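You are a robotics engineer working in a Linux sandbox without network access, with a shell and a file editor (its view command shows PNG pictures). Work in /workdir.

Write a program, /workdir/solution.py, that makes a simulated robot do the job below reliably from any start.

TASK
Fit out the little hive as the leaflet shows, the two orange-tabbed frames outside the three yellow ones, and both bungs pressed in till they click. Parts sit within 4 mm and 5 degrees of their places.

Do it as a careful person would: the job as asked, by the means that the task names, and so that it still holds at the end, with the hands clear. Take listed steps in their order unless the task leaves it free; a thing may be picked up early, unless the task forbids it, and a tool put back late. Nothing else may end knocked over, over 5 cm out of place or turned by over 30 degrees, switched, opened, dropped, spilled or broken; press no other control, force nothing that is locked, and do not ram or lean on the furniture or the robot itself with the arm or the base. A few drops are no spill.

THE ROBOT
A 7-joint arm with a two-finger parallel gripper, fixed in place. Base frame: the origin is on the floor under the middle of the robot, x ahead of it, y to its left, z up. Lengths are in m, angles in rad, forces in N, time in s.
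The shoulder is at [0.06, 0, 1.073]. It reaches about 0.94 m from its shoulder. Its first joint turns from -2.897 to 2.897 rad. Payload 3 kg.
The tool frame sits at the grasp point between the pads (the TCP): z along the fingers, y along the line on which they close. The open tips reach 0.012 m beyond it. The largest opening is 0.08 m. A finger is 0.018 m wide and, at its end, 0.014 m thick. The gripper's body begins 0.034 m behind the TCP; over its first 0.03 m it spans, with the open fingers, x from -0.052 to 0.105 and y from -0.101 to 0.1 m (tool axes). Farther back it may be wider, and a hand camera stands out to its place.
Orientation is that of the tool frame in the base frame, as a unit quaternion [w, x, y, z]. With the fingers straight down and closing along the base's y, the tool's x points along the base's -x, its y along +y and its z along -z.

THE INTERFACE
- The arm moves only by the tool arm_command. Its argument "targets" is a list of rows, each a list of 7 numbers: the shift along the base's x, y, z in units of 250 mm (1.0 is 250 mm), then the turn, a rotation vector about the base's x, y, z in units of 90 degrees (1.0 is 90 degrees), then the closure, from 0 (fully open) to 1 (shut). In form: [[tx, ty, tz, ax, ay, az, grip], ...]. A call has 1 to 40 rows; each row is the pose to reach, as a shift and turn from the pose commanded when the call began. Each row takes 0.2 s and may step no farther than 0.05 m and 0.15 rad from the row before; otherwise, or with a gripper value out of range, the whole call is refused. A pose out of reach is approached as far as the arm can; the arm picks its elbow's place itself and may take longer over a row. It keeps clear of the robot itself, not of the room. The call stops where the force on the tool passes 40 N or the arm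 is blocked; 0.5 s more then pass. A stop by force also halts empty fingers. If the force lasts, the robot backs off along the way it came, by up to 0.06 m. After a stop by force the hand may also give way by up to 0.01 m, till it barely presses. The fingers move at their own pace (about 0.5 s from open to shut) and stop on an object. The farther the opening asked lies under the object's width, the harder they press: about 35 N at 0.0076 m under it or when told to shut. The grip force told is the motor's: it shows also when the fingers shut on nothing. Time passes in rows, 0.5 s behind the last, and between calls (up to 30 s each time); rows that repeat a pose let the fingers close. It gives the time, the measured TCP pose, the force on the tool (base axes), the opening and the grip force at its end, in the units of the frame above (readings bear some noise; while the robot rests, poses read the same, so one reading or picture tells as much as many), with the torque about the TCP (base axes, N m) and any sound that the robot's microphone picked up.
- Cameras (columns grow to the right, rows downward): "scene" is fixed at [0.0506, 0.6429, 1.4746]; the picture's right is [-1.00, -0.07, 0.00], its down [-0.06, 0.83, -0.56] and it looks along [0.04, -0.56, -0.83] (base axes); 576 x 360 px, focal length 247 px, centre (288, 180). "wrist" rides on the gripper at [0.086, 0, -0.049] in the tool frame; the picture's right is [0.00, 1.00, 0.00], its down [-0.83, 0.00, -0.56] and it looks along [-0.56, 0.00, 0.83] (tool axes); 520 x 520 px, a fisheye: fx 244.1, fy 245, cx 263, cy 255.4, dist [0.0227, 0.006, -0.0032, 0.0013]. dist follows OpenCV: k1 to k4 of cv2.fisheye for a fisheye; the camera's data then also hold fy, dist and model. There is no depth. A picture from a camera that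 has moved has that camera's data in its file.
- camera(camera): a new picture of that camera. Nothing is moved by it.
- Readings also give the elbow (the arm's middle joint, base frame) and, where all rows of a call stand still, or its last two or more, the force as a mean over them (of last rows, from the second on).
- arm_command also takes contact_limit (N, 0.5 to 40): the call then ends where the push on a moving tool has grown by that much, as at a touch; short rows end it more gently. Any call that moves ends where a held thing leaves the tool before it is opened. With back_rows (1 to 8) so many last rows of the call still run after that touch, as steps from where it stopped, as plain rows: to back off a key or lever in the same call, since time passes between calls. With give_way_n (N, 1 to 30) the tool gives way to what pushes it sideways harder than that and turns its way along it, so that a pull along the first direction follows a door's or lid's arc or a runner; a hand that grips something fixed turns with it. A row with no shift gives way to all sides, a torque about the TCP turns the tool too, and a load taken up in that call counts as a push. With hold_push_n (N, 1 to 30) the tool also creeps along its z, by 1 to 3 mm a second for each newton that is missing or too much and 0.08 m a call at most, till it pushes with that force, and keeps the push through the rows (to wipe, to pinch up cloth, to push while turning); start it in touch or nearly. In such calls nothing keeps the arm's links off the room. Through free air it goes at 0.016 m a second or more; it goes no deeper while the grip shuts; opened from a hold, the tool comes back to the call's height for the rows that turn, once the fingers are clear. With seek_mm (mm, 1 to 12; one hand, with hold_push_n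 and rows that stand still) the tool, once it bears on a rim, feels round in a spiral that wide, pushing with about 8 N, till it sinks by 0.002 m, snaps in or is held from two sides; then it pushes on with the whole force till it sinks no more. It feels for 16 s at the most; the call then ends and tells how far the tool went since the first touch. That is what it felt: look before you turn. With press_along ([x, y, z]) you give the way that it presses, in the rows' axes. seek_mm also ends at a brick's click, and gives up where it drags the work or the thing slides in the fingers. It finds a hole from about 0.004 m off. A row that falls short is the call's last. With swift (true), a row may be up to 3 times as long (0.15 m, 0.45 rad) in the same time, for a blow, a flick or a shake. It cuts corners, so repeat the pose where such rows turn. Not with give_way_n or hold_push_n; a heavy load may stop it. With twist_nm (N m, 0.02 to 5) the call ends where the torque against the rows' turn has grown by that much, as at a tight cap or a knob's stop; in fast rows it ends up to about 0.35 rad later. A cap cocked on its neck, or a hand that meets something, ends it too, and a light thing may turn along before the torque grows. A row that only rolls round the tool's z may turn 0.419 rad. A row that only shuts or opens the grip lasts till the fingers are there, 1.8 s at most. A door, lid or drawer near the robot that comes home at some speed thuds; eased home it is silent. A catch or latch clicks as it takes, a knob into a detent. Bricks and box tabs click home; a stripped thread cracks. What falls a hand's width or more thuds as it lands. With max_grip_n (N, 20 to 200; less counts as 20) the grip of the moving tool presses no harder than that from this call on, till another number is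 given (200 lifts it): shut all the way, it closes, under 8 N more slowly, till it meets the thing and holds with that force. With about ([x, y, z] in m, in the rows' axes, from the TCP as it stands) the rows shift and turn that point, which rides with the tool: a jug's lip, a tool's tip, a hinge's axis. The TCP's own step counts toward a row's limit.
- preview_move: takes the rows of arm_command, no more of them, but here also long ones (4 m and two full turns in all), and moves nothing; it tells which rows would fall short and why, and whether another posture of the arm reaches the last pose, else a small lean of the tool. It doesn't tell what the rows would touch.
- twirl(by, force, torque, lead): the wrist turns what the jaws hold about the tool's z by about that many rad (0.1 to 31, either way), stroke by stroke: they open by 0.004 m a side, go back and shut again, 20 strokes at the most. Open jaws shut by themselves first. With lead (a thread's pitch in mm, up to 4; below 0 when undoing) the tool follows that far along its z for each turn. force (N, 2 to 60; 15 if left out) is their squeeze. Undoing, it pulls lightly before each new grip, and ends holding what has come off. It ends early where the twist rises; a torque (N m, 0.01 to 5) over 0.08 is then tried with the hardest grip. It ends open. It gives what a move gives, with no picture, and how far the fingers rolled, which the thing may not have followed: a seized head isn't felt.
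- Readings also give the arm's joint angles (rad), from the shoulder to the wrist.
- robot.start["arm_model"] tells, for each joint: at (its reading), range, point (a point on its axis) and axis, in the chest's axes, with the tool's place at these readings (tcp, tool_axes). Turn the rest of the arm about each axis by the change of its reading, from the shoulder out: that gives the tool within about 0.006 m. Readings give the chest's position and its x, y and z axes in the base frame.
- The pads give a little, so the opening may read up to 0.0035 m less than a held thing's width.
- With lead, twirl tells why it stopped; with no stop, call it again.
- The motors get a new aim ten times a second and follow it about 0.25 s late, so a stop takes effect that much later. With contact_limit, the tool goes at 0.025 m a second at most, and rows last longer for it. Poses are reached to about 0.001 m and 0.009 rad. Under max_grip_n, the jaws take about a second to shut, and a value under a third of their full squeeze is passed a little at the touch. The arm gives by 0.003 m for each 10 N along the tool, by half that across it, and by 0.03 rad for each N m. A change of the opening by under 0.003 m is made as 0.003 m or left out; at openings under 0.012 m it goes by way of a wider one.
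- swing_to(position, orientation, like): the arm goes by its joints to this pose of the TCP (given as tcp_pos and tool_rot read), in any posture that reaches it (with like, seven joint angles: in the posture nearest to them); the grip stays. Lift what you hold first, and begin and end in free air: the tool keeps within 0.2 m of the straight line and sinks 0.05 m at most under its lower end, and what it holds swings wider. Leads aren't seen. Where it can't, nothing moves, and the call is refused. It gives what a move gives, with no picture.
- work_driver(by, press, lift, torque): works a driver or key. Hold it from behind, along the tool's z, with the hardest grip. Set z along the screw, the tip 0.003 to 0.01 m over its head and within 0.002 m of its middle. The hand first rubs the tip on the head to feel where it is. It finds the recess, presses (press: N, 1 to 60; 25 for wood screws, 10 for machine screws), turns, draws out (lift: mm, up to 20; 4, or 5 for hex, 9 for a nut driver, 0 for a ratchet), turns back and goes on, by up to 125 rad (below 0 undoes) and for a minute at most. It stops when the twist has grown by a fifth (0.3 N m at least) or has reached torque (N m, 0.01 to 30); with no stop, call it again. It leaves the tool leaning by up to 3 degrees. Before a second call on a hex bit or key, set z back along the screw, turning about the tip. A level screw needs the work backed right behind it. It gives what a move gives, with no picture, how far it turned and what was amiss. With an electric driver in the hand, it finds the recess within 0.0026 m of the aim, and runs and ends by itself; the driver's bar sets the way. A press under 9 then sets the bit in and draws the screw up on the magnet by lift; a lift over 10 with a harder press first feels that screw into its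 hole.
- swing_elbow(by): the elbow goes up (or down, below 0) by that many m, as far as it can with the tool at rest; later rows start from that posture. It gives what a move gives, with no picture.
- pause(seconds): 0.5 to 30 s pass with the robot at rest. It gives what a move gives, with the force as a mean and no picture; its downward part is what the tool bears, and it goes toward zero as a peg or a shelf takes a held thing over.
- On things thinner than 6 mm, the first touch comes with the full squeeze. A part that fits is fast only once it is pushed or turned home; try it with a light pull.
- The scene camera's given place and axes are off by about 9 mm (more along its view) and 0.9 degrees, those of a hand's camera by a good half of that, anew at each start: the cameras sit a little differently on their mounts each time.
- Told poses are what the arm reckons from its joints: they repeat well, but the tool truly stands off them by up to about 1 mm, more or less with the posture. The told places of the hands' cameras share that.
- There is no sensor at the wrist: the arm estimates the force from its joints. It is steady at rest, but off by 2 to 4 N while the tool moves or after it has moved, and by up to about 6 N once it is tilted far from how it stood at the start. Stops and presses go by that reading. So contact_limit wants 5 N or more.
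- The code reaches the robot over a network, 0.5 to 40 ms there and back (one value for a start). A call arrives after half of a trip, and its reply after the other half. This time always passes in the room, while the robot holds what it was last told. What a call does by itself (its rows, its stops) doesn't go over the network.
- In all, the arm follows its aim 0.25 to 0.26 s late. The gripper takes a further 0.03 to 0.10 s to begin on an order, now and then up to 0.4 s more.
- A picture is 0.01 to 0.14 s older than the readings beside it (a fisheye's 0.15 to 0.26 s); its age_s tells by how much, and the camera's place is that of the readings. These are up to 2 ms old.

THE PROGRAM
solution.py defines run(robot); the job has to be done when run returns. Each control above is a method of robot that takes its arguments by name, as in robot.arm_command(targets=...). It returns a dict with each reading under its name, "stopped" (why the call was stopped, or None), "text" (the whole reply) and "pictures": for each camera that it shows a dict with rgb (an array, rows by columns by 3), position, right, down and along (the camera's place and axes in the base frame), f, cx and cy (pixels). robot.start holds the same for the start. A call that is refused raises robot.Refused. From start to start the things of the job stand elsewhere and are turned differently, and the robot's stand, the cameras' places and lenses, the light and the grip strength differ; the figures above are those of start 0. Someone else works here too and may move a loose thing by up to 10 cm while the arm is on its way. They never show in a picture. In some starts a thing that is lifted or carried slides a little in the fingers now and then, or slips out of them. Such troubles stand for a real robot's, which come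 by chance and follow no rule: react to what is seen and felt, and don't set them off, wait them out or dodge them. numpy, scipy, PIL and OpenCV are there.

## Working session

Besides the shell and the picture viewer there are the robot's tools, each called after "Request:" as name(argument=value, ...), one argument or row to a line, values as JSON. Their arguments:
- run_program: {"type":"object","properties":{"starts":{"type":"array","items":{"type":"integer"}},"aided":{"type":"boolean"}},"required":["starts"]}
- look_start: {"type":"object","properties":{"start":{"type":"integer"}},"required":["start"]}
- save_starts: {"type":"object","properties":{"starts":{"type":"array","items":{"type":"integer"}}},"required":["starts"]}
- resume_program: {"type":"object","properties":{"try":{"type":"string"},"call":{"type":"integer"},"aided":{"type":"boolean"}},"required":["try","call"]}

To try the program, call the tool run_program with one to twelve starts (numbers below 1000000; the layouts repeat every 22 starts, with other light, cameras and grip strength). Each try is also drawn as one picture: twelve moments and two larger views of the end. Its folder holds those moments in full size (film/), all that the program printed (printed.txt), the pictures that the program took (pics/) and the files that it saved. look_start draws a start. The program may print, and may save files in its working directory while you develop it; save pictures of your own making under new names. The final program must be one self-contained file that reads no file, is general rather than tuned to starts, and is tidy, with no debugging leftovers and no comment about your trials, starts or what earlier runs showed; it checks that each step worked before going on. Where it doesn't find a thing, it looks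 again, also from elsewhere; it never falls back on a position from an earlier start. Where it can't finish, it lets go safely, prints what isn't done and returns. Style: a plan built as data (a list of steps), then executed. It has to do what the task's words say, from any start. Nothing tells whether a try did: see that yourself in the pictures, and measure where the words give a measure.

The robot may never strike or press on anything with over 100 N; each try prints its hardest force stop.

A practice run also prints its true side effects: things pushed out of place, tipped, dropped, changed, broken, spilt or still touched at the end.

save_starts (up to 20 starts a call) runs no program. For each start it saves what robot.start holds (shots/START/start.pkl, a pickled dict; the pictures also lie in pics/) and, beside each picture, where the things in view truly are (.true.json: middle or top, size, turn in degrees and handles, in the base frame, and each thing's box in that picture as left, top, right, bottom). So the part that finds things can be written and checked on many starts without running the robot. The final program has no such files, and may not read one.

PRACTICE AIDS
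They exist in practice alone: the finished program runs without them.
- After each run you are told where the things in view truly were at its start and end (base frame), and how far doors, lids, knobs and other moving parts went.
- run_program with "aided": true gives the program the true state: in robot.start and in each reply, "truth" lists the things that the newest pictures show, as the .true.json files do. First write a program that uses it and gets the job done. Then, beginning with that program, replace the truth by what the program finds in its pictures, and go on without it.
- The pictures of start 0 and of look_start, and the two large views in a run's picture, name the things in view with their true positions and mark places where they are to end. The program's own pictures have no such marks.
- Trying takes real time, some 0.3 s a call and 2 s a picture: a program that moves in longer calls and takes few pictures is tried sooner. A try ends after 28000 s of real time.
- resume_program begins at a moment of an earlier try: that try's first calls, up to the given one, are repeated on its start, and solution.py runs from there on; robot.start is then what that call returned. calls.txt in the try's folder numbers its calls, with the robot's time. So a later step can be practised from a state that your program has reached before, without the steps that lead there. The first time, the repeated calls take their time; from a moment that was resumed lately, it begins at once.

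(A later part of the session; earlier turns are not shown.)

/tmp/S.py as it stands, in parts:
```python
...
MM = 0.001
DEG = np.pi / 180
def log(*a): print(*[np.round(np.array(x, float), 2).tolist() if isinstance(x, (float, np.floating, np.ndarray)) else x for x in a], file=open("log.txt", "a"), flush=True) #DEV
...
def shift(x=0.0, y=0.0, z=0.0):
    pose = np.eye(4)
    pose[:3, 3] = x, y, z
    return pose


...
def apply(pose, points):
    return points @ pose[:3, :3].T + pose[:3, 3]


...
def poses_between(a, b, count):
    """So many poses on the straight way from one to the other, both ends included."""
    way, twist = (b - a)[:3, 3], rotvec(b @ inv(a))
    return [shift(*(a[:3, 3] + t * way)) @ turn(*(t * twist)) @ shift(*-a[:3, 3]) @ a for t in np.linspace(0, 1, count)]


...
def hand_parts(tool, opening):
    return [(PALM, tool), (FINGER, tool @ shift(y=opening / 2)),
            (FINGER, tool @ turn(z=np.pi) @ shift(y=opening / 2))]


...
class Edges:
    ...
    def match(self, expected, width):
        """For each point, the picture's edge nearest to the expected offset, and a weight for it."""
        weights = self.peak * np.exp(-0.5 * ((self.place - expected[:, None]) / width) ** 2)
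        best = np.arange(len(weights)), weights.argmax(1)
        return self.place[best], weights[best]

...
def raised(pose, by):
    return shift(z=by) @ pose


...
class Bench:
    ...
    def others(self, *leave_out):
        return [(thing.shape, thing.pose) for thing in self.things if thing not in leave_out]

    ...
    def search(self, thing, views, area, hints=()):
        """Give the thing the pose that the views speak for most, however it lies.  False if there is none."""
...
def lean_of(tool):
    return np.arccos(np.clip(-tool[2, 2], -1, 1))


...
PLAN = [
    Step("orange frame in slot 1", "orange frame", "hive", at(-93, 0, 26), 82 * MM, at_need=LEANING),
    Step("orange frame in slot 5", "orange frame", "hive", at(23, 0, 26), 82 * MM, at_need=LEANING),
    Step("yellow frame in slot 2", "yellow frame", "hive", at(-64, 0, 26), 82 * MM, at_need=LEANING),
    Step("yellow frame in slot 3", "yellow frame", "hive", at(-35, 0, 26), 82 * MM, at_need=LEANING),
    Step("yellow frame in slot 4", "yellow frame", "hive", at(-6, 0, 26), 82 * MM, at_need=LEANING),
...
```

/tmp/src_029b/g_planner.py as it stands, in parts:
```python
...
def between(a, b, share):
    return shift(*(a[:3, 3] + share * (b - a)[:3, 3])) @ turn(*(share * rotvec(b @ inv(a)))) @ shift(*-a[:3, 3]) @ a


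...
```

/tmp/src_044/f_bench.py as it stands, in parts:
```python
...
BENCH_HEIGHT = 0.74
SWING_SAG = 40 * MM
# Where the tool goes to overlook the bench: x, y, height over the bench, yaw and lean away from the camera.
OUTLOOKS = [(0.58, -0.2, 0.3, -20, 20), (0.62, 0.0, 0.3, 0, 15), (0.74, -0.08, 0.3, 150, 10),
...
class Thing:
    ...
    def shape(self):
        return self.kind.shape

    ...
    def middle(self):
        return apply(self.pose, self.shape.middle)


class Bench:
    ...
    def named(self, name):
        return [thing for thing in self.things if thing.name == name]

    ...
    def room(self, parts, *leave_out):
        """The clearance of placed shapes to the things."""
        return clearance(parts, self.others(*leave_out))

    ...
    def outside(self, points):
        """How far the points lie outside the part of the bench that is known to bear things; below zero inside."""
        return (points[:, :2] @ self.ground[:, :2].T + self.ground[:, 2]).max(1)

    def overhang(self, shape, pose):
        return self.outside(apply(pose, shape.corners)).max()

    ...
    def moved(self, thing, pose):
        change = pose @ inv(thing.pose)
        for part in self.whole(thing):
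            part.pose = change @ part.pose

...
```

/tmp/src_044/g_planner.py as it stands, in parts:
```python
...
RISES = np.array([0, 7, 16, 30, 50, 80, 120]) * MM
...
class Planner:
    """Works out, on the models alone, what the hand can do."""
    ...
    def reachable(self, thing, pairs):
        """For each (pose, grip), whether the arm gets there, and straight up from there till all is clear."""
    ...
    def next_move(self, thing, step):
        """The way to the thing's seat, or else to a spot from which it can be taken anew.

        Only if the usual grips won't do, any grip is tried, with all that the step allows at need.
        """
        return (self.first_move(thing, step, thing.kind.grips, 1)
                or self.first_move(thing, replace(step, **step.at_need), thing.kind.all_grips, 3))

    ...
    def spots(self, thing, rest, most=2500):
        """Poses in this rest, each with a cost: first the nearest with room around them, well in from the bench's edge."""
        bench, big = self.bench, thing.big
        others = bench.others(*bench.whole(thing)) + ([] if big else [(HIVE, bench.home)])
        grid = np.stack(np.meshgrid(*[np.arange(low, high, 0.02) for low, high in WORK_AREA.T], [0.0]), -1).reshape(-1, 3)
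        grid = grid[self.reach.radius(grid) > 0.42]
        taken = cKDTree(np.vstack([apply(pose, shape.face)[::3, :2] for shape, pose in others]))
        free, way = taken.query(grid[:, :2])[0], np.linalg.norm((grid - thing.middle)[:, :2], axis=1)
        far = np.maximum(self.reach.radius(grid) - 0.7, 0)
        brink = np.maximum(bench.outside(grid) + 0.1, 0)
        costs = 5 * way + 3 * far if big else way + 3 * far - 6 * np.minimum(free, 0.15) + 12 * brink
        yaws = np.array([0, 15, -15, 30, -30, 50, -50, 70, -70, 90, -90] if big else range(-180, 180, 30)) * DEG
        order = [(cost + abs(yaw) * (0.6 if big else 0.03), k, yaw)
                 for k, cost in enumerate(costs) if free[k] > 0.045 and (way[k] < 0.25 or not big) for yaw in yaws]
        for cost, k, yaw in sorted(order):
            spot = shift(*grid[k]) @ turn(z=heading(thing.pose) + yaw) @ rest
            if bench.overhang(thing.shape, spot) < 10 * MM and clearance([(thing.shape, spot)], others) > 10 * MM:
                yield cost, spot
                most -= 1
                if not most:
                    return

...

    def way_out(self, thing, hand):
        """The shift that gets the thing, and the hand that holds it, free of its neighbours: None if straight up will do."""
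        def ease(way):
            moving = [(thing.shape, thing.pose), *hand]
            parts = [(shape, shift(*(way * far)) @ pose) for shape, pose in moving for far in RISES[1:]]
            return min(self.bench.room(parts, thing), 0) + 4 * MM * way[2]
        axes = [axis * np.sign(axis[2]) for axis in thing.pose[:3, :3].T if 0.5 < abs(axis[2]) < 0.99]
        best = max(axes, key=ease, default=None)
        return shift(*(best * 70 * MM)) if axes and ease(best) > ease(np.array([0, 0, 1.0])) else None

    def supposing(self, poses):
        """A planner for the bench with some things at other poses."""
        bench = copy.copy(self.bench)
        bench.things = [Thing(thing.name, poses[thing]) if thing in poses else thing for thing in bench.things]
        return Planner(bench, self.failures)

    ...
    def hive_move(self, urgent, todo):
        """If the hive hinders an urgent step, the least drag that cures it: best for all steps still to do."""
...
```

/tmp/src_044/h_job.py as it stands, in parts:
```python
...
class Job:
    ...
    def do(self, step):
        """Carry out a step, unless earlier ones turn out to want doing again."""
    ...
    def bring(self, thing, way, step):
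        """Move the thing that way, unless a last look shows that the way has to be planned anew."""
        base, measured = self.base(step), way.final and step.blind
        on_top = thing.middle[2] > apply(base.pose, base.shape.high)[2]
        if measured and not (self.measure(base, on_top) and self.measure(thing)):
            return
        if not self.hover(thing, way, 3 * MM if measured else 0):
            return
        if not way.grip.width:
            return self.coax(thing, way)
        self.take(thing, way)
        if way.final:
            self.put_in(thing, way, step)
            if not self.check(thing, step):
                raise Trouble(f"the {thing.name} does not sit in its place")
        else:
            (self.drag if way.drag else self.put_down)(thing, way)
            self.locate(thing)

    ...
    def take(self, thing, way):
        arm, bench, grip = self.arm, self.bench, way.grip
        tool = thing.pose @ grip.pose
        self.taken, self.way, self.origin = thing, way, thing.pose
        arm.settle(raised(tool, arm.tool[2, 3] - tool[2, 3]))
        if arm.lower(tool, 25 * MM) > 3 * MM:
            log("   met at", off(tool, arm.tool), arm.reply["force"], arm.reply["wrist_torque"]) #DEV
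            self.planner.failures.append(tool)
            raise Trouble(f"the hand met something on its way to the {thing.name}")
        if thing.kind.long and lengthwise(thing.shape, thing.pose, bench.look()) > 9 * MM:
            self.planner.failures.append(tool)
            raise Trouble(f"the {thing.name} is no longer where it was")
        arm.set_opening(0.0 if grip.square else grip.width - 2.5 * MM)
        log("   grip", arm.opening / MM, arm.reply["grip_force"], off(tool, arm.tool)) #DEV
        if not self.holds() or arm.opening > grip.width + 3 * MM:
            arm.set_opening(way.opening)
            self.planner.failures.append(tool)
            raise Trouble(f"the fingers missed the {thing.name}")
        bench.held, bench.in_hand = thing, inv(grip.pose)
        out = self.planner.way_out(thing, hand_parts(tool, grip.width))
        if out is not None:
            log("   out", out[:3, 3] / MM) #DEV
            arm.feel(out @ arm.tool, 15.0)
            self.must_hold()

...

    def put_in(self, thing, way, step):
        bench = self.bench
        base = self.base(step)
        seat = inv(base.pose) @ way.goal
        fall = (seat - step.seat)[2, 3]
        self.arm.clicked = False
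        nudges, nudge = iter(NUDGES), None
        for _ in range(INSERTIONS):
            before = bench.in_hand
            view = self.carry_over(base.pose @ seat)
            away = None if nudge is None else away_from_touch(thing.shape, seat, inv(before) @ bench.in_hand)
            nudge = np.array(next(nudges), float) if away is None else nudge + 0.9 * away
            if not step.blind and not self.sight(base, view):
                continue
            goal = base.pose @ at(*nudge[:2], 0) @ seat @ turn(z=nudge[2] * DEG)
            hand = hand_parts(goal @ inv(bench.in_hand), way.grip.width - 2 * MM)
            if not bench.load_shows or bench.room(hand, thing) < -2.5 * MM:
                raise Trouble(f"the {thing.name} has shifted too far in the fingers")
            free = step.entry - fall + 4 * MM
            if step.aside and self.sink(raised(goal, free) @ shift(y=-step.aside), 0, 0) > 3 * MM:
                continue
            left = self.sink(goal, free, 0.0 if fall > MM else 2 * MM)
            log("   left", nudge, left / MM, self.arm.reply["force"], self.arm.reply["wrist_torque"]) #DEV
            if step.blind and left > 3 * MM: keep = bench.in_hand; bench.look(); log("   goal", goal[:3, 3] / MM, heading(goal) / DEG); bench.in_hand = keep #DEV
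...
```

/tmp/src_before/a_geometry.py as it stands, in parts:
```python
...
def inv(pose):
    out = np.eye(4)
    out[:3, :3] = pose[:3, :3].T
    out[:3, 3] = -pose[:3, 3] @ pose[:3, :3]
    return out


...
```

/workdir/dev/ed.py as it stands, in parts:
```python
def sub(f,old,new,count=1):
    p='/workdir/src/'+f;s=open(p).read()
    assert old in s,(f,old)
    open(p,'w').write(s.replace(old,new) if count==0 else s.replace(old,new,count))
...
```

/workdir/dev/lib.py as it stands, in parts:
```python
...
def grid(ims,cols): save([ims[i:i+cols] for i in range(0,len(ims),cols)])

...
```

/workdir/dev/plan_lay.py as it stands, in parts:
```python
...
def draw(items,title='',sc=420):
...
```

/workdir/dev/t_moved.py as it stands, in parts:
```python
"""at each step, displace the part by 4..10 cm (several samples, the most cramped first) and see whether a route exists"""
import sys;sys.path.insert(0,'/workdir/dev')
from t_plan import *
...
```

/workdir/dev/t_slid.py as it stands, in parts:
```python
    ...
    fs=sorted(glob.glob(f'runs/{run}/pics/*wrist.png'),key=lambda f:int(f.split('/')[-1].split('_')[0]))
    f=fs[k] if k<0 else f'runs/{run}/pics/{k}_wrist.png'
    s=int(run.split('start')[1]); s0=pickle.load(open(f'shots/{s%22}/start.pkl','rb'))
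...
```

View /workdir/runs/044_start120/film.png

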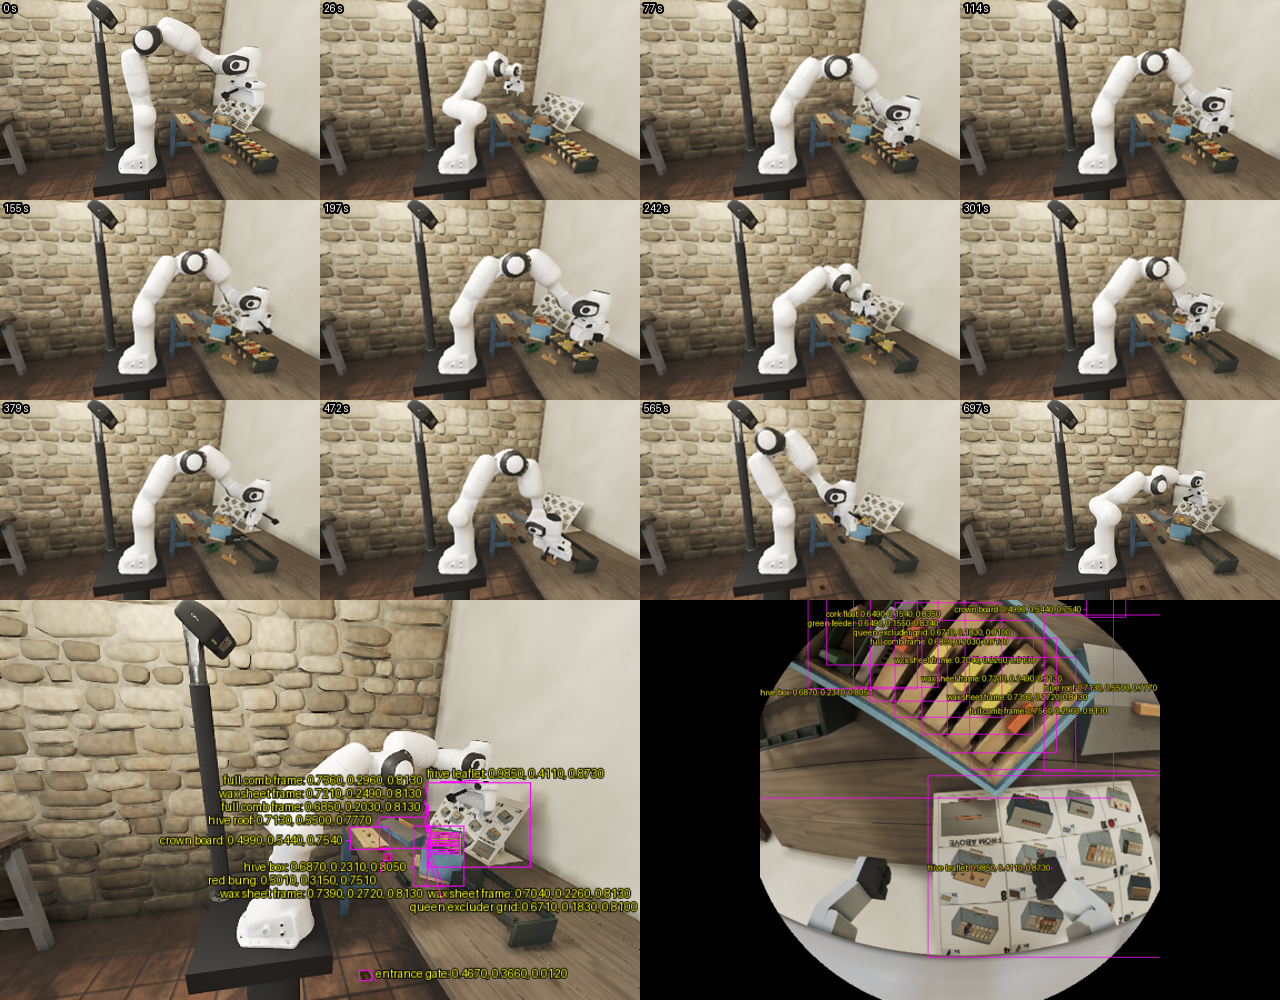

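```bash
cd /workdir && awk '/== crown/,/== first/' runs/044_start111/log.txt | grep -v "stop:" | cut -c1-170 | head -90; echo; grep -E "^==|left" runs/044_start119/log.txt | cut -c1-130 | head -50
```

```text
== crown board on the hive 556.4
   confirm hive 0.62 0.89 [0.6, -0.2, 0.0, 0.0, 0.0, -0.2]
   sits orange frame 0.8 [-0.7, -1.4, -0.8, -0.4, -0.1, 0.0]
   sits orange frame 0.68 [-0.0, -0.3, -0.8, -0.2, 0.4, 0.2]
   sits yellow frame 0.54 [-0.5, -1.7, -0.6, -0.5, 0.8, 0.1]
   sits yellow frame 0.68 [-0.7, -0.1, -0.6, 0.0, 0.5, 0.6]
   sits yellow frame 0.74 [-0.5, -0.7, -0.7, -0.1, 0.6, -0.1]
   sits grid 0.76 [-0.2, -1.2, -0.7, -0.2, -0.1, 0.2]
   sits feeder 0.63 [0.6, -0.2, -0.2, -0.2, -0.0, 0.5]
   sits float 0.67 [0.8, 1.6, -0.5, 0.1, 0.0, 0.4]
   sits gate 0.0 [0.0, 0.0, 0.0, 0.0, 0.0, -0.0]
   confirm hive 0.67 0.92 [-0.1, 0.5, 0.0, 0.0, 0.0, 0.2]
   sits gate 0.56 [0.4, -0.6, -1.7, 0.4, -0.1, -0.2]
  way hive False True 0.0 0.0 11.0 27.0 [705.93, 225.14, 739.46] 0.0 True
   confirm hive 0.67 0.91 [0.1, -0.7, 0.0, 0.0, 0.0, 0.1]
   grip 10.8 33.5 [0.4, -0.3, -0.1, 0.2, 0.2, -0.1]
   dragged [0.4, -0.2, -0.4, -0.2, -0.0, -1.1] [0.6, 0.6, 1.3] 11.5
   confirm hive 0.65 0.84 [-0.9, -1.1, -0.0, 0.0, -0.0, 1.5]
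  way bung False False 10.0 10.0 30.0 46.0 [560.0, 0.0, 739.46] 0.0 True
   confirm bung 0.71 0.63 [0.4, -0.6, 0.0, 0.0, 0.0, 0.0]
   grip 28.8 33.2 [-0.2, -0.2, -0.2, 0.0, 0.1, -0.3]
   in hand [0.81, 0.82] [0.9, 0.2, -1.0, -0.1, 0.1, -0.1]
   put down 1.12
   confirm bung 0.63 0.95 [-0.3, 0.3, 0.0, 0.0, -0.0, 0.0]
  way hive False True 0.0 0.0 11.0 27.0 [726.13, 225.34, 739.46] 0.0 True
   confirm hive 0.66 0.86 [0.5, 0.1, 0.0, -0.0, 0.0, -0.1]
   grip 11.0 32.7 [0.0, -0.4, -0.6, -0.1, 0.3, 0.0]
   dragged [-0.2, 0.4, -0.3, 0.1, -0.2, 0.7] [2.0, 0.6, 0.2] 12.5
   confirm hive 0.38 0.55 [4.6, 3.6, 0.0, 0.0, -0.0, -3.0]
  way crown board True False 0.0 0.0 24.0 40.0 [729.49, 220.36, 861.46] 0.0 True
   confirm hive 0.61 0.9 [-0.2, -3.9, 0.0, 0.0, -0.0, -2.3]
   confirm crown board 0.9 0.91 [-0.3, -0.2, 0.0, 0.0, 0.0, -0.0]
   confirm crown board 0.85 0.92 [0.2, 0.0, 0.0, 0.0, 0.0, -0.0]
   grip 23.0 32.7 [-0.3, -1.0, 0.8, -0.1, 0.3, 0.2]
   in hand [0.82, 0.82] [-1.0, -0.5, -0.9, 0.2, -0.5, -0.4]
   left [0.0, 0.0, 0.0] 9.49 [1.4, 0.3, 1.9] [0.09, 0.07, -0.03]
   in hand [0.78, 0.78] [-0.0, -0.0, 0.1, -0.0, -0.3, 0.0]
   goal [729.49, 220.36, 861.46] -91.72
   in hand [0.82, 0.82] [-0.1, 0.1, 0.1, -0.1, -0.4, -0.1]
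   left [0.0, 0.0, 0.0] 9.42 [0.8, -2.6, 1.3] [0.25, 0.17, -0.01]
   in hand [0.78, 0.78] [-0.1, -0.2, 0.0, 0.1, -0.1, 0.2]
   goal [729.49, 220.36, 861.46] -91.72
   in hand [0.82, 0.82] [0.0, -0.2, -0.3, 0.0, -0.2, 0.1]
   left [0.0, 1.4, 0.0] 9.68 [-0.4, -1.9, 1.4] [-0.06, 0.08, -0.04]
   in hand [0.79, 0.79] [0.0, 0.1, 0.4, -0.1, -0.0, -0.1]
   goal [730.89, 220.26, 861.46] -91.72
   in hand [0.81, 0.81] [0.2, 0.1, 0.1, -0.1, -0.1, -0.0]
   left [0.0, -1.4, 0.0] 9.49 [1.0, 0.4, 0.1] [-0.07, 0.16, -0.07]
   in hand [0.78, 0.78] [-0.4, -0.0, 0.2, 0.2, -0.1, 0.2]
   goal [728.09, 220.46, 861.46] -91.72
   in hand [0.81, 0.81] [-0.1, 0.2, 0.1, 0.1, -0.2, 0.1]
   left [-1.6, 0.0, 0.0] 9.48 [2.5, -0.1, 1.9] [-0.08, 0.3, 0.04]
   in hand [0.79, 0.79] [-0.1, -0.2, 0.1, 0.0, -0.1, 0.1]
   goal [729.6, 221.96, 861.46] -91.72
   in hand [0.81, 0.81] [0.5, -0.3, 0.1, 0.0, -0.2, 0.0]
   left [1.6, 0.0, 0.0] 9.46 [-0.1, -0.3, 1.1] [0.06, 0.12, -0.03]
   in hand [0.78, 0.78] [-0.9, -0.1, -0.1, 0.1, -0.0, 0.1]
   goal [729.38, 218.76, 861.46] -91.72
   in hand [0.81, 0.81] [-0.6, -0.0, -0.1, 0.0, -0.0, -0.1]
   left [0.0, 0.0, 0.6] 9.34 [1.0, -2.0, -0.3] [0.22, 0.21, -0.07]
   in hand [0.79, 0.79] [0.2, -0.0, -0.1, -0.1, -0.1, 0.1]
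   goal [729.49, 220.36, 861.46] -91.12
   in hand [0.82, 0.82] [0.2, 0.0, -0.2, -0.1, -0.0, 0.1]
   left [0.0, 0.0, -0.6] 8.43 [0.2, 0.6, -0.3] [-0.18, 0.03, -0.05]
   in hand [0.8, 0.8] [-0.1, 0.1, 0.3, -0.0, 3.9, 0.5]
   goal [729.49, 220.36, 861.46] -92.32
   in hand [0.79, 0.79] [0.3, 0.0, 0.2, 0.0, 3.9, 0.3]
   left [0.04, -0.9, -0.6] 9.43 [2.3, 0.0, 0.3] [0.14, 0.32, 0.08]
   in hand [0.78, 0.78] [-0.2, 0.2, 0.0, -0.0, -0.1, 0.2]
   goal [728.59, 220.38, 861.46] -92.32
   in hand [0.8, 0.8] [-0.1, 0.2, -0.2, -0.2, -0.2, 0.0]
   left [2.0, 2.0, 0.0] 9.76 [1.9, -0.2, 1.2] [-0.12, 0.33, 0.0]
   in hand [0.78, 0.79] [-0.4, -0.2, 0.3, 0.1, -0.4, -0.1]
   goal [731.34, 218.22, 861.46] -91.72
   in hand [0.8, 0.8] [-0.3, -0.1, 0.2, 0.0, -0.3, 0.1]
   left [-2.0, -2.0, 0.0] 9.45 [0.2, -0.2, 0.8] [-0.06, 0.09, -0.21]
   in hand [0.78, 0.78] [-0.0, -0.0, 0.0, 0.2, -0.3, 0.1]
   goal [727.64, 222.5, 861.46] -91.72
   in hand [0.81, 0.81] [0.2, 0.2, 0.1, 0.1, -0.4, 0.0]
   left [2.0, -2.0, 0.0] 9.19 [2.6, -0.3, 1.0] [0.15, 0.32, -0.04]
   in hand [0.78, 0.78] [-0.1, -0.0, -0.2, 0.0, -0.2, 0.1]
   goal [727.35, 218.51, 861.46] -91.72
  TROUBLE the crown board does not go in
   in hand [0.76, 0.76] [0.4, 1.3, 0.1, -0.2, 0.3, -0.0]
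   search crown board [1123.84, 1123.13, 1123.08, 1122.99, 1122.99, 1122.91, 1122.9, 1122.9] [[515.0, 541.0, 754.0]]
   seen crown board 0.87 0.92 [514.89, 541.08, 753.96] 0.0
  way crown board True False 0.0 0.0 24.0 40.0 [725.55, 220.68, 861.46] 0.0 True
   confirm hive 0.6 0.84 [-0.7, 0.0, -0.0, -0.0, 0.0, 0.1]
   confirm crown board 0.92 0.91 [0.2, 0.1, -0.0, -0.0, -0.0, -0.0]
   confirm crown board 0.85 0.92 [0.1, 0.2, -0.0, 0.0, 0.0, 0.0]

== orange frame in slot 1 36.9
   left [0.0, 0.0, 0.0] 0.91 [-2.3, -3.0, 4.8] [-0.04, 0.0, 0.03]
== orange frame in slot 5 105.4
   left [0.0, 0.0, 0.0] 0.41 [-3.0, -0.3, 1.4] [-0.11, -0.01, 0.03]
== yellow frame in slot 2 147.1
   left [0.0, 0.0, 0.0] 0.56 [-2.9, -0.5, 2.2] [-0.05, -0.12, 0.14]
== yellow frame in slot 3 188.4
   left [0.0, 0.0, 0.0] 0.47 [-3.0, -1.3, 2.8] [0.11, 0.01, 0.0]
== yellow frame in slot 4 229.6
   left [0.0, 0.0, 0.0] 0.81 [-1.5, -0.6, 0.6] [-0.11, -0.02, 0.08]
== grid beside the frames 271.3
   left [0.0, 0.0, 0.0] 22.82 [-2.8, 0.0, -2.5] [-0.11, -0.35, 0.13]
   left [0.0, 0.0, 0.0] 23.63 [-0.2, -1.6, 0.4] [0.12, 0.1, 0.04]
   left [0.0, 1.4, 0.0] 69.41 [-2.0, -0.3, -2.5] [0.05, -0.2, 0.03]
   left [0.0, -1.4, 0.0] 6.98 [-2.1, 1.2, 0.8] [-0.08, -0.19, 0.14]
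   left [-1.6, 0.0, 0.0] 22.09 [-0.1, -1.0, -2.2] [-0.02, -0.23, 0.14]
   left [1.6, 0.0, 0.0] 23.48 [-1.4, 1.4, -0.5] [-0.07, -0.15, 0.06]
   left [0.0, 0.0, 0.6] 22.56 [-1.3, 0.1, -3.7] [-0.11, -0.24, 0.08]
   left [0.0, 0.0, -0.6] 23.47 [-0.9, 1.7, 0.6] [-0.23, -0.03, 0.16]
   left [2.0, 2.0, 0.0] 70.24 [-2.3, 1.5, -0.5] [-0.23, -0.15, 0.06]
   left [-2.0, -2.0, 0.0] 8.35 [-2.6, 0.7, -1.0] [-0.05, -0.22, -0.05]
   left [2.0, -2.0, 0.0] -2.0 [-2.2, 3.0, 0.8] [0.11, -0.13, -0.07]
== feeder behind the grid 455.3
   left [0.0, 0.0, 0.0] -0.21 [-1.0, -1.1, -1.1] [0.08, -0.07, 0.0]
== float in the feeder 491.0
   left [0.0, 0.0, 0.0] 0.24 [-2.7, -0.4, 2.6] [0.02, -0.03, -0.05]
== gate in front of the entrance 528.1
   left [0.0, 0.0, 0.0] -0.39 [-1.4, 0.0, -2.4] [0.04, -0.09, -0.01]
== crown board on the hive 625.4
   left [0.0, 0.0, 0.0] 0.35 [-4.6, 0.7, 0.5] [0.1, -0.4, 0.03]
== first bung pressed in 695.1
   left [0.0, 0.0, 0.0] 7.26 [-2.9, 0.2, 0.0] [-0.08, -0.21, -0.01]
== second bung pressed in 734.1
   left [0.0, 0.0, 0.0] 6.56 [-1.7, 0.9, 0.9] [-0.19, -0.15, 0.1]
== roof on top 777.0
   stop: stopped in row 10: the held thing left the tool; the commanded pose is now the measured one [] [-3.2, 0.8, 0.4] [0.19, -0
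   left [0.0, 0.0, 0.0] 0.69 [-2.2, 2.8, -1.3] [-0.22, -0.23, 0.01]
```

```bash
cd /workdir && awk '/== roof/,0' runs/044_start122/log.txt | cut -c1-170 | head -60
```

```text
== roof on top 602.0
  way roof False True 30.95 30.95 17.81 33.81 [660.0, 500.0, 741.16] 0.0 True
   confirm roof 0.73 0.64 [-0.3, 1.8, 0.0, 0.0, 0.0, 0.1]
   lengthwise [99.0, 76.0, 73.0, -58.0, -7.0, 2.0, 92.0, 40.0, 38.0, 37.0, -115.0, -120.0, -129.0] 70.28
  TROUBLE the roof is no longer where it was
   search roof [910.64, 909.39, 909.38, 909.33, 909.31, 909.03, 909.0, 908.95] [[765.0, 508.0, 778.0]]
   seen roof 0.77 0.68 [764.68, 508.4, 778.16] 0.0
  way roof False True 30.95 30.95 17.81 33.81 [660.0, 500.0, 741.16] 0.0 True
   confirm roof 0.68 0.68 [-2.1, 1.5, 0.0, 0.0, 0.0, -0.1]
   lengthwise [113.0, 126.0, 84.0, -48.0, -9.0, 32.0, 114.0, 68.0, 52.0, 46.0, -79.0, -117.0, -125.0] 57.72
  TROUBLE the roof is no longer where it was
   search roof [918.03, 917.96, 917.66, 917.65, 917.64, 917.57, 917.48, 917.23] [[765.0, 508.0, 777.0]]
   seen roof 0.76 0.68 [764.66, 508.53, 778.16] 0.0
  way roof False True 24.81 24.81 19.19 35.19 [660.0, 500.0, 741.16] 0.0 True
   confirm roof 0.8 0.7 [-1.8, 1.1, -0.0, 0.0, 0.0, -0.1]
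   lengthwise [19.0, 22.0, 28.0, -3.0, 22.0, 48.0, 132.0, 88.0, 64.0, 57.0, -61.0, -91.0, -95.0] 4.01
   grip 18.0 18.8 [-0.1, -0.1, -0.4, -0.3, 0.1, -0.2]
   dragged [-0.1, 0.0, -0.2, -0.1, 0.0, 0.1] [0.4, 1.0, 1.3] 18.0
   confirm roof 0.82 0.79 [1.8, -0.5, 0.0, -0.0, 0.0, 1.1]
  way roof True False 0.0 0.0 16.0 32.0 [725.63, 219.05, 859.16] 0.0 True
   confirm hive 0.74 0.85 [-0.2, -0.1, 0.0, -0.0, 0.0, -0.0]
   confirm roof 0.83 0.64 [-0.6, -0.2, 0.0, 0.0, -0.0, -0.1]
   confirm roof 0.88 0.67 [0.4, 0.3, -0.0, -0.0, 0.0, 0.0]
   lengthwise [73.0, 80.0, 83.0, 87.0, 103.0, 110.0, 180.0, 160.0, 130.0, 58.0, 48.0, -15.0, -56.0] 2.12
   grip 16.0 28.3 [0.3, 0.1, -0.1, 0.2, 0.1, -0.2]
   in hand [0.74, 0.78] [-1.4, -0.3, 0.2, -0.1, 0.0, 0.1]
   stop: stopped in row 23: the force on the tool changed by as much as was asked; the commanded pose now lies on the row's line, as far along as the tool got [] [-1.9, -
   left [0.0, 0.0, 0.0] 0.98 [-1.9, -0.3, -2.8] [0.01, -0.27, 0.16]
   sits roof 0.73 [0.9, 0.3, 1.0, -0.0, 0.1, -0.3]
```

```bash
cd /workdir && awk '/== yellow frame in slot 4/,/== feeder/' runs/044_start119/log.txt | grep -v "stop:" | cut -c1-150; ls runs/044_start119/pics/*wrist.png | awk '{print NR-1, $0}' | sed 's/runs.*pics.//; s/_wrist.png//' | sed -n 20,45p | tr '\n' ' '; cat > dev/corr.py <<'E'
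import glob,re
for f in sorted(glob.glob('runs/04[2-4]*/log.txt')+glob.glob('runs/039*/log.txt')):
    L=open(f).read().splitlines();o=[]
    for i,l in enumerate(L):
        m=re.match(r'  way (crown board|roof) True',l)
        if m and 'confirm hive' in L[i+1]:
            c=eval(re.search(r'\[.*\]',L[i+1])[0]);lefts=[]
            for x in L[i+1:]:
                if x.startswith('  way') or x.startswith('=='): break
                if x.startswith('   left'): lefts.append(round(float(re.search(r'\] (\S+)',x)[1])))
            o.append(f'{m[1][:5]} {c[0]},{c[1]},{c[5]} {lefts}')
    print(f.split('/')[1],' | '.join(o))
E
python3 dev/corr.py
```

```text
== yellow frame in slot 4 229.6
  way yellow frame True False 0.0 0.0 30.0 46.0 [699.03, 300.88, 766.43] 0.0 True
   confirm yellow frame 0.72 0.72 [-0.4, 0.7, 0.0, 0.0, 0.0, -0.1]
   grip 29.4 30.4 [-0.1, -0.3, -0.1, 0.0, 0.2, -0.2]
   in hand [0.7, 0.7] [0.7, 0.5, -0.2, 0.4, 2.4, 1.0]
   confirm hive 0.71 0.84 [-0.2, -0.2, 0.0, 0.0, 0.0, 0.4]
   left [0.0, 0.0, 0.0] 0.81 [-1.5, -0.6, 0.6] [-0.11, -0.02, 0.08]
   confirm hive 0.61 0.85 [0.2, 0.3, 0.0, 0.0, 0.0, -0.4]
   sits yellow frame 0.75 [1.7, 0.4, -1.9, -0.0, -0.2, 0.5]
== grid beside the frames 271.3
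  way grid True False 0.0 0.0 30.0 46.0 [708.19, 353.65, 760.43] 0.0 True
   confirm grid 0.69 0.89 [-0.2, 0.6, 0.0, 0.0, 0.0, 0.2]
   grip 29.4 30.8 [-0.3, 0.1, 0.2, -0.2, -0.0, -0.3]
   in hand [0.61, 0.66] [-1.4, -0.6, 3.0, 1.1, -1.5, 1.5]
   confirm hive 0.69 0.83 [0.5, -0.1, 0.0, 0.0, 0.0, -0.1]
   left [0.0, 0.0, 0.0] 22.82 [-2.8, 0.0, -2.5] [-0.11, -0.35, 0.13]
   in hand [0.64, 0.61] [0.1, -0.1, 0.1, -0.1, -0.0, -0.0]
   confirm hive 0.7 0.84 [-0.2, -0.1, 0.0, 0.0, 0.0, -0.0]
   left [0.0, 0.0, 0.0] 23.63 [-0.2, -1.6, 0.4] [0.12, 0.1, 0.04]
   in hand [0.64, 0.64] [-0.2, -0.2, 0.1, -0.1, 0.1, -0.0]
   confirm hive 0.67 0.84 [-0.1, 0.0, 0.0, 0.0, 0.0, -0.0]
   left [0.0, 1.4, 0.0] 69.41 [-2.0, -0.3, -2.5] [0.05, -0.2, 0.03]
   in hand [0.6, 0.63] [-2.0, 0.1, 0.7, 0.2, 2.5, 0.1]
   confirm hive 0.68 0.83 [0.0, 0.0, 0.0, 0.0, 0.0, 0.0]
   left [0.0, -1.4, 0.0] 6.98 [-2.1, 1.2, 0.8] [-0.08, -0.19, 0.14]
   in hand [0.59, 0.59] [-0.6, -0.3, -0.0, -0.3, 0.2, 0.3]
   confirm hive 0.67 0.82 [-0.1, -0.1, 0.0, 0.0, 0.0, -0.0]
   left [-1.6, 0.0, 0.0] 22.09 [-0.1, -1.0, -2.2] [-0.02, -0.23, 0.14]
   in hand [0.65, 0.64] [2.3, 0.1, -0.8, -0.3, -2.7, -0.7]
   confirm hive 0.68 0.82 [0.0, 0.0, 0.0, 0.0, 0.0, -0.0]
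   left [1.6, 0.0, 0.0] 23.48 [-1.4, 1.4, -0.5] [-0.07, -0.15, 0.06]
   in hand [0.63, 0.59] [0.3, -0.1, 0.0, -0.4, -0.1, -0.1]
   confirm hive 0.68 0.84 [0.1, -0.0, 0.0, 0.0, 0.0, 0.0]
   left [0.0, 0.0, 0.6] 22.56 [-1.3, 0.1, -3.7] [-0.11, -0.24, 0.08]
   in hand [0.62, 0.58] [-0.1, -0.1, 0.2, -0.1, 0.1, -0.2]
   confirm hive 0.66 0.83 [-0.1, 0.2, 0.0, 0.0, 0.0, 0.0]
   left [0.0, 0.0, -0.6] 23.47 [-0.9, 1.7, 0.6] [-0.23, -0.03, 0.16]
   in hand [0.65, 0.65] [-0.3, -0.3, -0.3, -0.2, -0.0, -0.2]
   confirm hive 0.68 0.83 [0.2, -0.1, 0.0, 0.0, 0.0, -0.0]
   left [2.0, 2.0, 0.0] 70.24 [-2.3, 1.5, -0.5] [-0.23, -0.15, 0.06]
   in hand [0.64, 0.58] [0.1, -0.2, 0.2, 0.1, 0.1, -0.1]
   confirm hive 0.66 0.83 [-0.2, 0.0, 0.0, 0.0, 0.0, 0.0]
   left [-2.0, -2.0, 0.0] 8.35 [-2.6, 0.7, -1.0] [-0.05, -0.22, -0.05]
   in hand [0.64, 0.59] [0.1, 0.1, 0.3, -0.0, 0.0, -0.1]
   confirm hive 0.66 0.83 [0.2, -0.1, 0.0, 0.0, 0.0, -0.0]
   left [2.0, -2.0, 0.0] -2.0 [-2.2, 3.0, 0.8] [0.11, -0.13, -0.07]
   confirm hive 0.61 0.86 [0.4, 0.1, 0.0, 0.0, 0.0, 0.1]
   sits grid 0.79 [0.6, 0.2, -1.8, 0.2, -0.6, 0.1]
== feeder behind the grid 455.3
19 107 20 115 21 126 22 130 23 138 24 149 25 153 26 161 27 168 28 175 29 181 30 189 31 196 32 202 33 209 34 215 35 222 36 230 37 239 38 244 39 251 40 260 41 264 42 272 43 280 44 284 039_start81 crown -0.1,-0.5,-0.1 [-1] | roof 0.6,-0.0,-0.0 [0]
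039_start82 crown 0.4,-0.5,0.0 [0] | roof -0.2,0.2,0.0 [] | roof -0.1,-0.1,-0.0 [0]
039_start83 crown 0.2,-0.6,-0.1 [0] | roof -0.3,-0.0,0.1 [0]
039_start84 crown -0.2,0.0,-0.0 [1] | roof 0.1,0.0,-0.0 [1]
039_start85 crown 0.4,-0.8,-0.1 [4, 0] | roof -0.2,0.0,-0.1 [1]
039_start86 crown 0.1,0.1,0.0 [0] | roof -0.1,0.3,-0.0 [-1]
039_start87 crown 0.9,-0.3,-0.1 [0] | roof -0.8,-0.2,-0.1 [0]
039_start88 crown 0.3,-0.0,-0.4 [5, 5, 0] | roof -0.0,0.2,0.1 [0]
039_start89 crown -0.3,0.2,-0.1 [0] | roof -0.2,-0.2,-0.0 [0]
039_start90 crown -0.3,0.2,-0.3 [0] | roof -0.1,0.1,-0.1 [0]
042_start100 crown 0.1,0.5,-0.1 [] | crown -0.1,-0.1,0.1 [0] | roof 0.0,0.2,0.1 [1]
042_start91 crown -0.5,-0.3,-0.3 [-1] | roof 0.5,0.3,-0.1 [0]
042_start92 crown -0.0,0.2,-0.2 [4, 0] | roof 0.2,0.2,0.1 [0]
042_start93 crown 0.2,-0.1,0.0 [0] | roof 0.2,0.2,-0.0 [1]
042_start94 crown 0.1,-0.8,-0.2 [5, 0] | roof -0.0,-0.0,0.1 [1]
042_start95 
042_start96 crown 0.7,-0.4,-0.1 [0] | roof 0.1,-0.0,-0.0 [] | roof 0.3,0.0,0.0 [] | roof -0.2,0.0,-0.0 [0]
042_start97 crown 0.1,0.1,-0.0 [0] | roof -0.7,-0.2,0.1 [1]
042_start98 crown -0.1,-0.1,-0.0 [0] | roof -0.2,-0.1,0.2 [] | roof 0.1,-0.0,-0.0 [1]
042_start99 crown 0.1,0.2,0.1 [5, 5, 6, 6, 1] | roof -0.3,-0.2,0.0 [0]
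044_start111 crown -0.2,-3.9,-2.3 [9, 9, 10, 9, 9, 9, 9, 8, 9, 10, 9, 9] | crown -0.7,0.0,0.1 [0] | roof 0.5,0.0,-0.1 [1]
044_start112 crown 1.0,0.1,-0.3 [4, 0] | roof 0.2,-0.0,-0.2 [0]
044_start113 crown 0.6,-0.1,-0.1 [0] | roof -0.4,-0.0,-0.0 [0]
044_start114 crown 0.1,0.1,-0.2 [0] | roof 0.0,-0.2,-0.1 [1]
044_start115 crown -0.1,-0.1,0.1 [] | crown 0.1,0.1,-0.1 [1] | roof -0.2,0.2,0.1 [1]
044_start116 crown 0.5,-0.1,-0.4 [0] | roof -0.5,0.1,0.2 [0]
044_start117 crown 0.7,-0.5,-0.1 [9, 9, 9, 1] | roof -0.5,0.1,-0.1 [1]
044_start118 crown -0.4,0.1,-0.1 [0] | roof 0.2,-0.0,-0.0 [1]
044_start119 crown 0.2,0.2,-0.0 [0] | roof -0.6,-0.2,-0.0 [1]
044_start120 
044_start121 crown -0.1,-0.0,-0.2 [1] | roof -0.1,0.1,0.0 [0]
044_start122 crown 0.3,0.5,-0.1 [5, 5, 1] | roof -0.2,-0.1,-0.0 [1]
```

```bash
cd /workdir && export OMP_NUM_THREADS=1 OPENBLAS_NUM_THREADS=1 && cat > /tmp/e.py <<'E'
import sys; sys.path.insert(0,'/workdir/dev')
from ed import *
sub('h_job.py','''        on_top = thing.middle[2] > apply(base.pose, base.shape.high)[2]
''','''        seat, on_top = inv(base.pose) @ way.goal, thing.middle[2] > apply(base.pose, base.shape.high)[2]
''')
sub('h_job.py','self.put_in(thing, way, step)','self.put_in(thing, way.grip, seat, step)')
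sub('h_job.py','''    def put_in(self, thing, way, step):
        bench = self.bench
        base = self.base(step)
        seat = inv(base.pose) @ way.goal
''','''    def put_in(self, thing, grip, seat, step):
        """Lower the held thing to the pose `seat` in its base's frame, and let go."""
        bench, base = self.bench, self.base(step)
''')
sub('h_job.py','inv(bench.in_hand), way.grip.width - 2 * MM)','inv(bench.in_hand), grip.width - 2 * MM)')
sub('h_job.py','''        out = self.planner.way_out(thing, hand_parts(tool, grip.width))
''','''        out = self.planner.way_out(thing, grip)
''')
sub('f_bench.py','''    def overhang(self, shape, pose):
''','''    def brink(self, points):
        """How far the points lie within the bench's border, from which a thing that drops may end on the floor."""
        return np.maximum(self.outside(points) + BORDER, 0)

    def overhang(self, shape, pose):
''')
sub('f_bench.py','''SWING_SAG = 40 * MM
''','''BORDER = 0.1
SWING_SAG = 40 * MM
''')
sub('g_planner.py','''        brink = np.maximum(bench.outside(grid) + 0.1, 0)
''','')
sub('g_planner.py','+ 12 * brink','+ 12 * bench.brink(grid)')
between('g_planner.py','    def way_out(self','    def supposing(','''    def way_out(self, thing, grip):
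        """The shift that gets the thing, held with that grip, free of its neighbours: None if straight up will do."""
        def ease(way):
            path = [shift(*(way * far)) @ thing.pose for far in RISES[1:]]
            return min(self.room_along(thing, grip, path), 0) + 4 * MM * way[2]
        axes = [axis * np.sign(axis[2]) for axis in thing.pose[:3, :3].T if 0.5 < abs(axis[2]) < 0.99]
        best = max(axes, key=ease, default=None)
        return shift(*(best * 70 * MM)) if axes and ease(best) > ease(np.array([0, 0, 1.0])) else self.way_in(thing, grip)

    def way_in(self, thing, grip):
        """The slanting shift that gets a small thing in from the bench's edge as it rises: None if there is no need or room."""
        ways = np.array([(far * np.cos(angle), far * np.sin(angle), rise) for far in (0.04, 0.065, 0.09)
                         for angle in np.arange(12) * 30 * DEG for rise in (0.03, 0.05)])
        gains = self.bench.brink(thing.middle[None]) - self.bench.brink(thing.middle + ways) - 0.2 * np.linalg.norm(ways, axis=1)
        for k in np.argsort(-gains):
            if thing.big or gains[k] < 15 * MM:
                return None
            end = shift(*ways[k]) @ thing.pose
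            path = poses_between(thing.pose, end, 9)[1:] + [raised(end, rise) for rise in RISES[1:]]
            if self.room_along(thing, grip, path) > 6 * MM and self.reachable(thing, [(end, grip)])[0]:
                return shift(*ways[k])
        return None

    def room_along(self, thing, grip, path):
        """The clearance of the thing in these poses, and of the hand that holds it, to the other things."""
        return self.bench.room([part for pose in path for part in [(thing.shape, pose), *hand_parts(pose @ grip.pose, grip.width)]],
                               thing)

''')
E
cat dev/ed.py; python3 /tmp/e.py; grep -n "way_out" src/*.py dev/*.py; grep -n -A32 "def way_out" src/g_planner.py | tail -8
cat > dev/t_in.py <<'E'
import sys;sys.path.insert(0,'/workdir/dev')
from t_moved import *
for s in eval(sys.argv[1]):
    b=bench(s);edge=b.named('rack')[0].pose[0,3]-0.291;o=f'{s:2d} ';T=0
    for n,st in enumerate(PLAN[:12]):
        w=Planner(b).hive_move(PLAN[n:] if st.covers else PLAN[n:n+1],PLAN[n:])
        if w: b.moved(b.hive,w.rest)
        th=[t for t in b.named(st.part) if not t.fitted][0]
        for _ in range(3):
            P=Planner(b);w=P.next_move(th,st)
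            if not w: break
            t0=time.time();out=P.way_out(th,w.grip);T=max(T,time.time()-t0)
            d=(th.middle[0]-edge)/MM
            if out is not None or d<75: o+=f'{st.part[:4]} {d:.0f}'+(str((out[:3,3]/MM).round().astype(int).tolist()).replace(' ','') if out is not None else ' UP')+' | '
            if w.final: break
            th.pose=w.rest
        th.pose=b.named(st.base)[0].pose@st.seat;th.fitted=True
    print(o,f'{T:.1f}s',flush=True)
E
(timeout 400 python3 dev/t_in.py '[0,2,3,4,5,6,7,8,9,10]' > /tmp/i_a.txt 2>&1 & timeout 400 python3 dev/t_in.py 'range(11,22)' > /tmp/i_b.txt 2>&1; wait); cat /tmp/i_a.txt /tmp/i_b.txt
```

```text
def sub(f,old,new,count=1):
    p='/workdir/src/'+f;s=open(p).read()
    assert old in s,(f,old)
    open(p,'w').write(s.replace(old,new) if count==0 else s.replace(old,new,count))
def between(f,a,b,new):
    p='/workdir/src/'+f;s=open(p).read()
    i=s.index(a);j=s.index(b,i) if b else len(s)
    open(p,'w').write(s[:i]+new+s[j:])
src/g_planner.py:261:    def way_out(self, thing, grip):
src/h_job.py:158:        out = self.planner.way_out(thing, grip)
286-        return self.bench.room([part for pose in path for part in [(thing.shape, pose), *hand_parts(pose @ grip.pose, grip.width)]],
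287-                               thing)
288-
289-    def supposing(self, poses):
290-        """A planner for the bench with some things at other poses."""
291-        bench = copy.copy(self.bench)
292-        bench.things = [Thing(thing.name, poses[thing]) if thing in poses else thing for thing in bench.things]
293-        return Planner(bench, self.failures)
 0 floa 105[45,78,30] | gate 60 UP | gate 116[56,-33,30] | bung 78[35,20,30] |  0.4s
 2 floa 165[0,90,30] | gate 59[65,0,30] | bung 27[90,0,30] | bung 65[78,45,30] |  0.2s
 3 floa 71[45,78,30] | bung 18[35,-20,50] | bung 68[56,-33,30] |  0.3s
 4 floa 135[33,56,30] | gate 88[65,0,50] | gate 106[35,20,30] |  0.3s
 5 feed 158[0,90,30] | bung 57[78,45,50] | bung 34[56,32,30] |  0.2s
 6 gate 27 UP | bung 76[40,0,30] |  0.3s
 7 floa 123[33,56,30] | gate 74 UP | bung 49[90,0,30] | bung 39[78,45,30] |  0.3s
 8 gate 56[78,-45,30] | crow 72 UP | bung 125[56,32,30] | bung 134[56,32,50] |  0.2s
 9 feed 114[35,20,30] | floa 147[45,78,30] | gate 96[40,0,30] | bung 96[65,0,50] |  0.2s
10 feed 99[35,20,30] | floa 155[0,90,30] | gate 18[33,56,50] | gate 66 UP |  0.3s
11 floa 95[78,45,30] | gate 117[40,0,50] | bung 72 UP |  0.7s
12 gate 28 UP |  0.2s
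13 floa 103[65,0,50] | gate 38 UP | gate 66[20,35,50] | bung 59[65,0,30] | bung 51[78,-45,30] |  0.4s
14 gate 36[35,20,30] | bung 60[45,78,30] |  0.4s
15 feed 73[40,0,50] | gate 54[45,78,50] |  0.2s
16 floa 106[45,78,50] | gate 39[65,0,30] | bung 67[33,56,50] |  0.4s
17 floa 76[45,78,30] | gate 30 UP |  0.2s
18 floa 28 UP |  0.2s
19 gate 126[40,0,30] | bung 63[40,0,50] | bung 38 UP |  0.6s
20 floa 148[33,56,30] | gate 20[78,45,30] |  0.2s
21 feed 127[45,78,30] | bung 71[35,20,30] | bung 111[65,0,30] |  0.4s
```

```bash
cd /workdir && export OMP_NUM_THREADS=1 OPENBLAS_NUM_THREADS=1 && cat > dev/t_in2.py <<'E'
import sys;sys.path.insert(0,'/workdir/dev')
from t_moved import *
from plan_lay import draw
ims=[]
for s,N in [(0,8),(6,8),(12,8),(13,8),(17,8),(18,7),(19,11),(7,8)]:
    b=bench(s)
    for n,st in enumerate(PLAN[:N+1]):
        th=[t for t in b.named(st.part) if not t.fitted][0]
        if n==N:
            w=Planner(b).hive_move(PLAN[n:n+1],PLAN[n:])
            if w: b.moved(b.hive,w.rest)
            P=Planner(b);w=P.next_move(th,st);g=w.grip
            ways=np.array([(far*np.cos(a),far*np.sin(a),r) for far in (0.04,0.065,0.09) for a in np.arange(12)*30*DEG for r in (0.03,0.05)])
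            gains=b.brink(th.middle[None])-b.brink(th.middle+ways)-0.2*np.linalg.norm(ways,axis=1);o=[]
            for k in np.argsort(-gains):
                if gains[k]<.015: break
                end=shift(*ways[k])@th.pose;path=poses_between(th.pose,end,9)[1:]+[raised(end,r) for r in RISES[1:]]
                o.append(f'{P.room_along(th,g,path)/MM:.0f}{"R" if P.reachable(th,[(end,g)])[0] else "x"}')
            print(s,st.part,'lean %.0f'%(lean_of(th.pose@g.pose)/DEG),'room0 %.0f'%(P.room_along(th,g,[th.pose])/MM),' '.join(o))
            ims.append(draw(b.others()+hand_parts(th.pose@g.pose,g.width),str(s),450))
        th.pose=b.named(st.base)[0].pose@st.seat;th.fitted=True
grid(ims,3)
E
timeout 300 python3 dev/t_in2.py
```

```text
0 gate lean 15 room0 5 -27R -27R -23R -26R -26R -23R -27R -26R -27R -26R -22R -22R -26R -27R -24R -24R -26R -24R -22R -23R -22R -23R -10R -10R
6 gate lean 15 room0 3 -27R -27R -26R -25R -24R -23R -24R -25R -25R -24R -12R -7R -12R -7R -7R -13R -7R -12R -5R -3R -8R
12 gate lean 56 room0 12 -6R -8R -3R -8R -5R -3R -3R -5R -2R -4R -4R -5R -1R -4R -2R 1R -1R 4R -4R
13 gate lean 0 room0 7 -27R -24R -27R -14R -27R -25R -26R -14R -14R -13R -27R -24R -14R -11R -10R -4R -17R -14R
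17 gate lean 1 room0 8 -7R -3R -7R -6R -5R -5R -5R -5R -4R -5R -2R -2R -3R 0R -2R -2R 1R 1R -5R -1R
18 float lean 0 room0 15 -6R -6R -6R -4R -6R -3R -6R -1R -6R -1R -6R -1R -4R 5R -4R -1R 2R 0R 5R 5R 0R -1R 5R 5R
19 bung lean 0 room0 15 -26R -25R -27R -26R -26R -24R -26R -23R -24R -24R -17R -15R -10R -8R -8R -8R -3R -7R -4R -4R -2R -4R
7 gate lean 27 room0 -1 -5R -5R -5R -5R -5R -5R -5R -5R -5R -4R -5R -5R -4R -4R -2R -3R -5R -5R -4R -2R -2R -2R -4R -1R -3R
```

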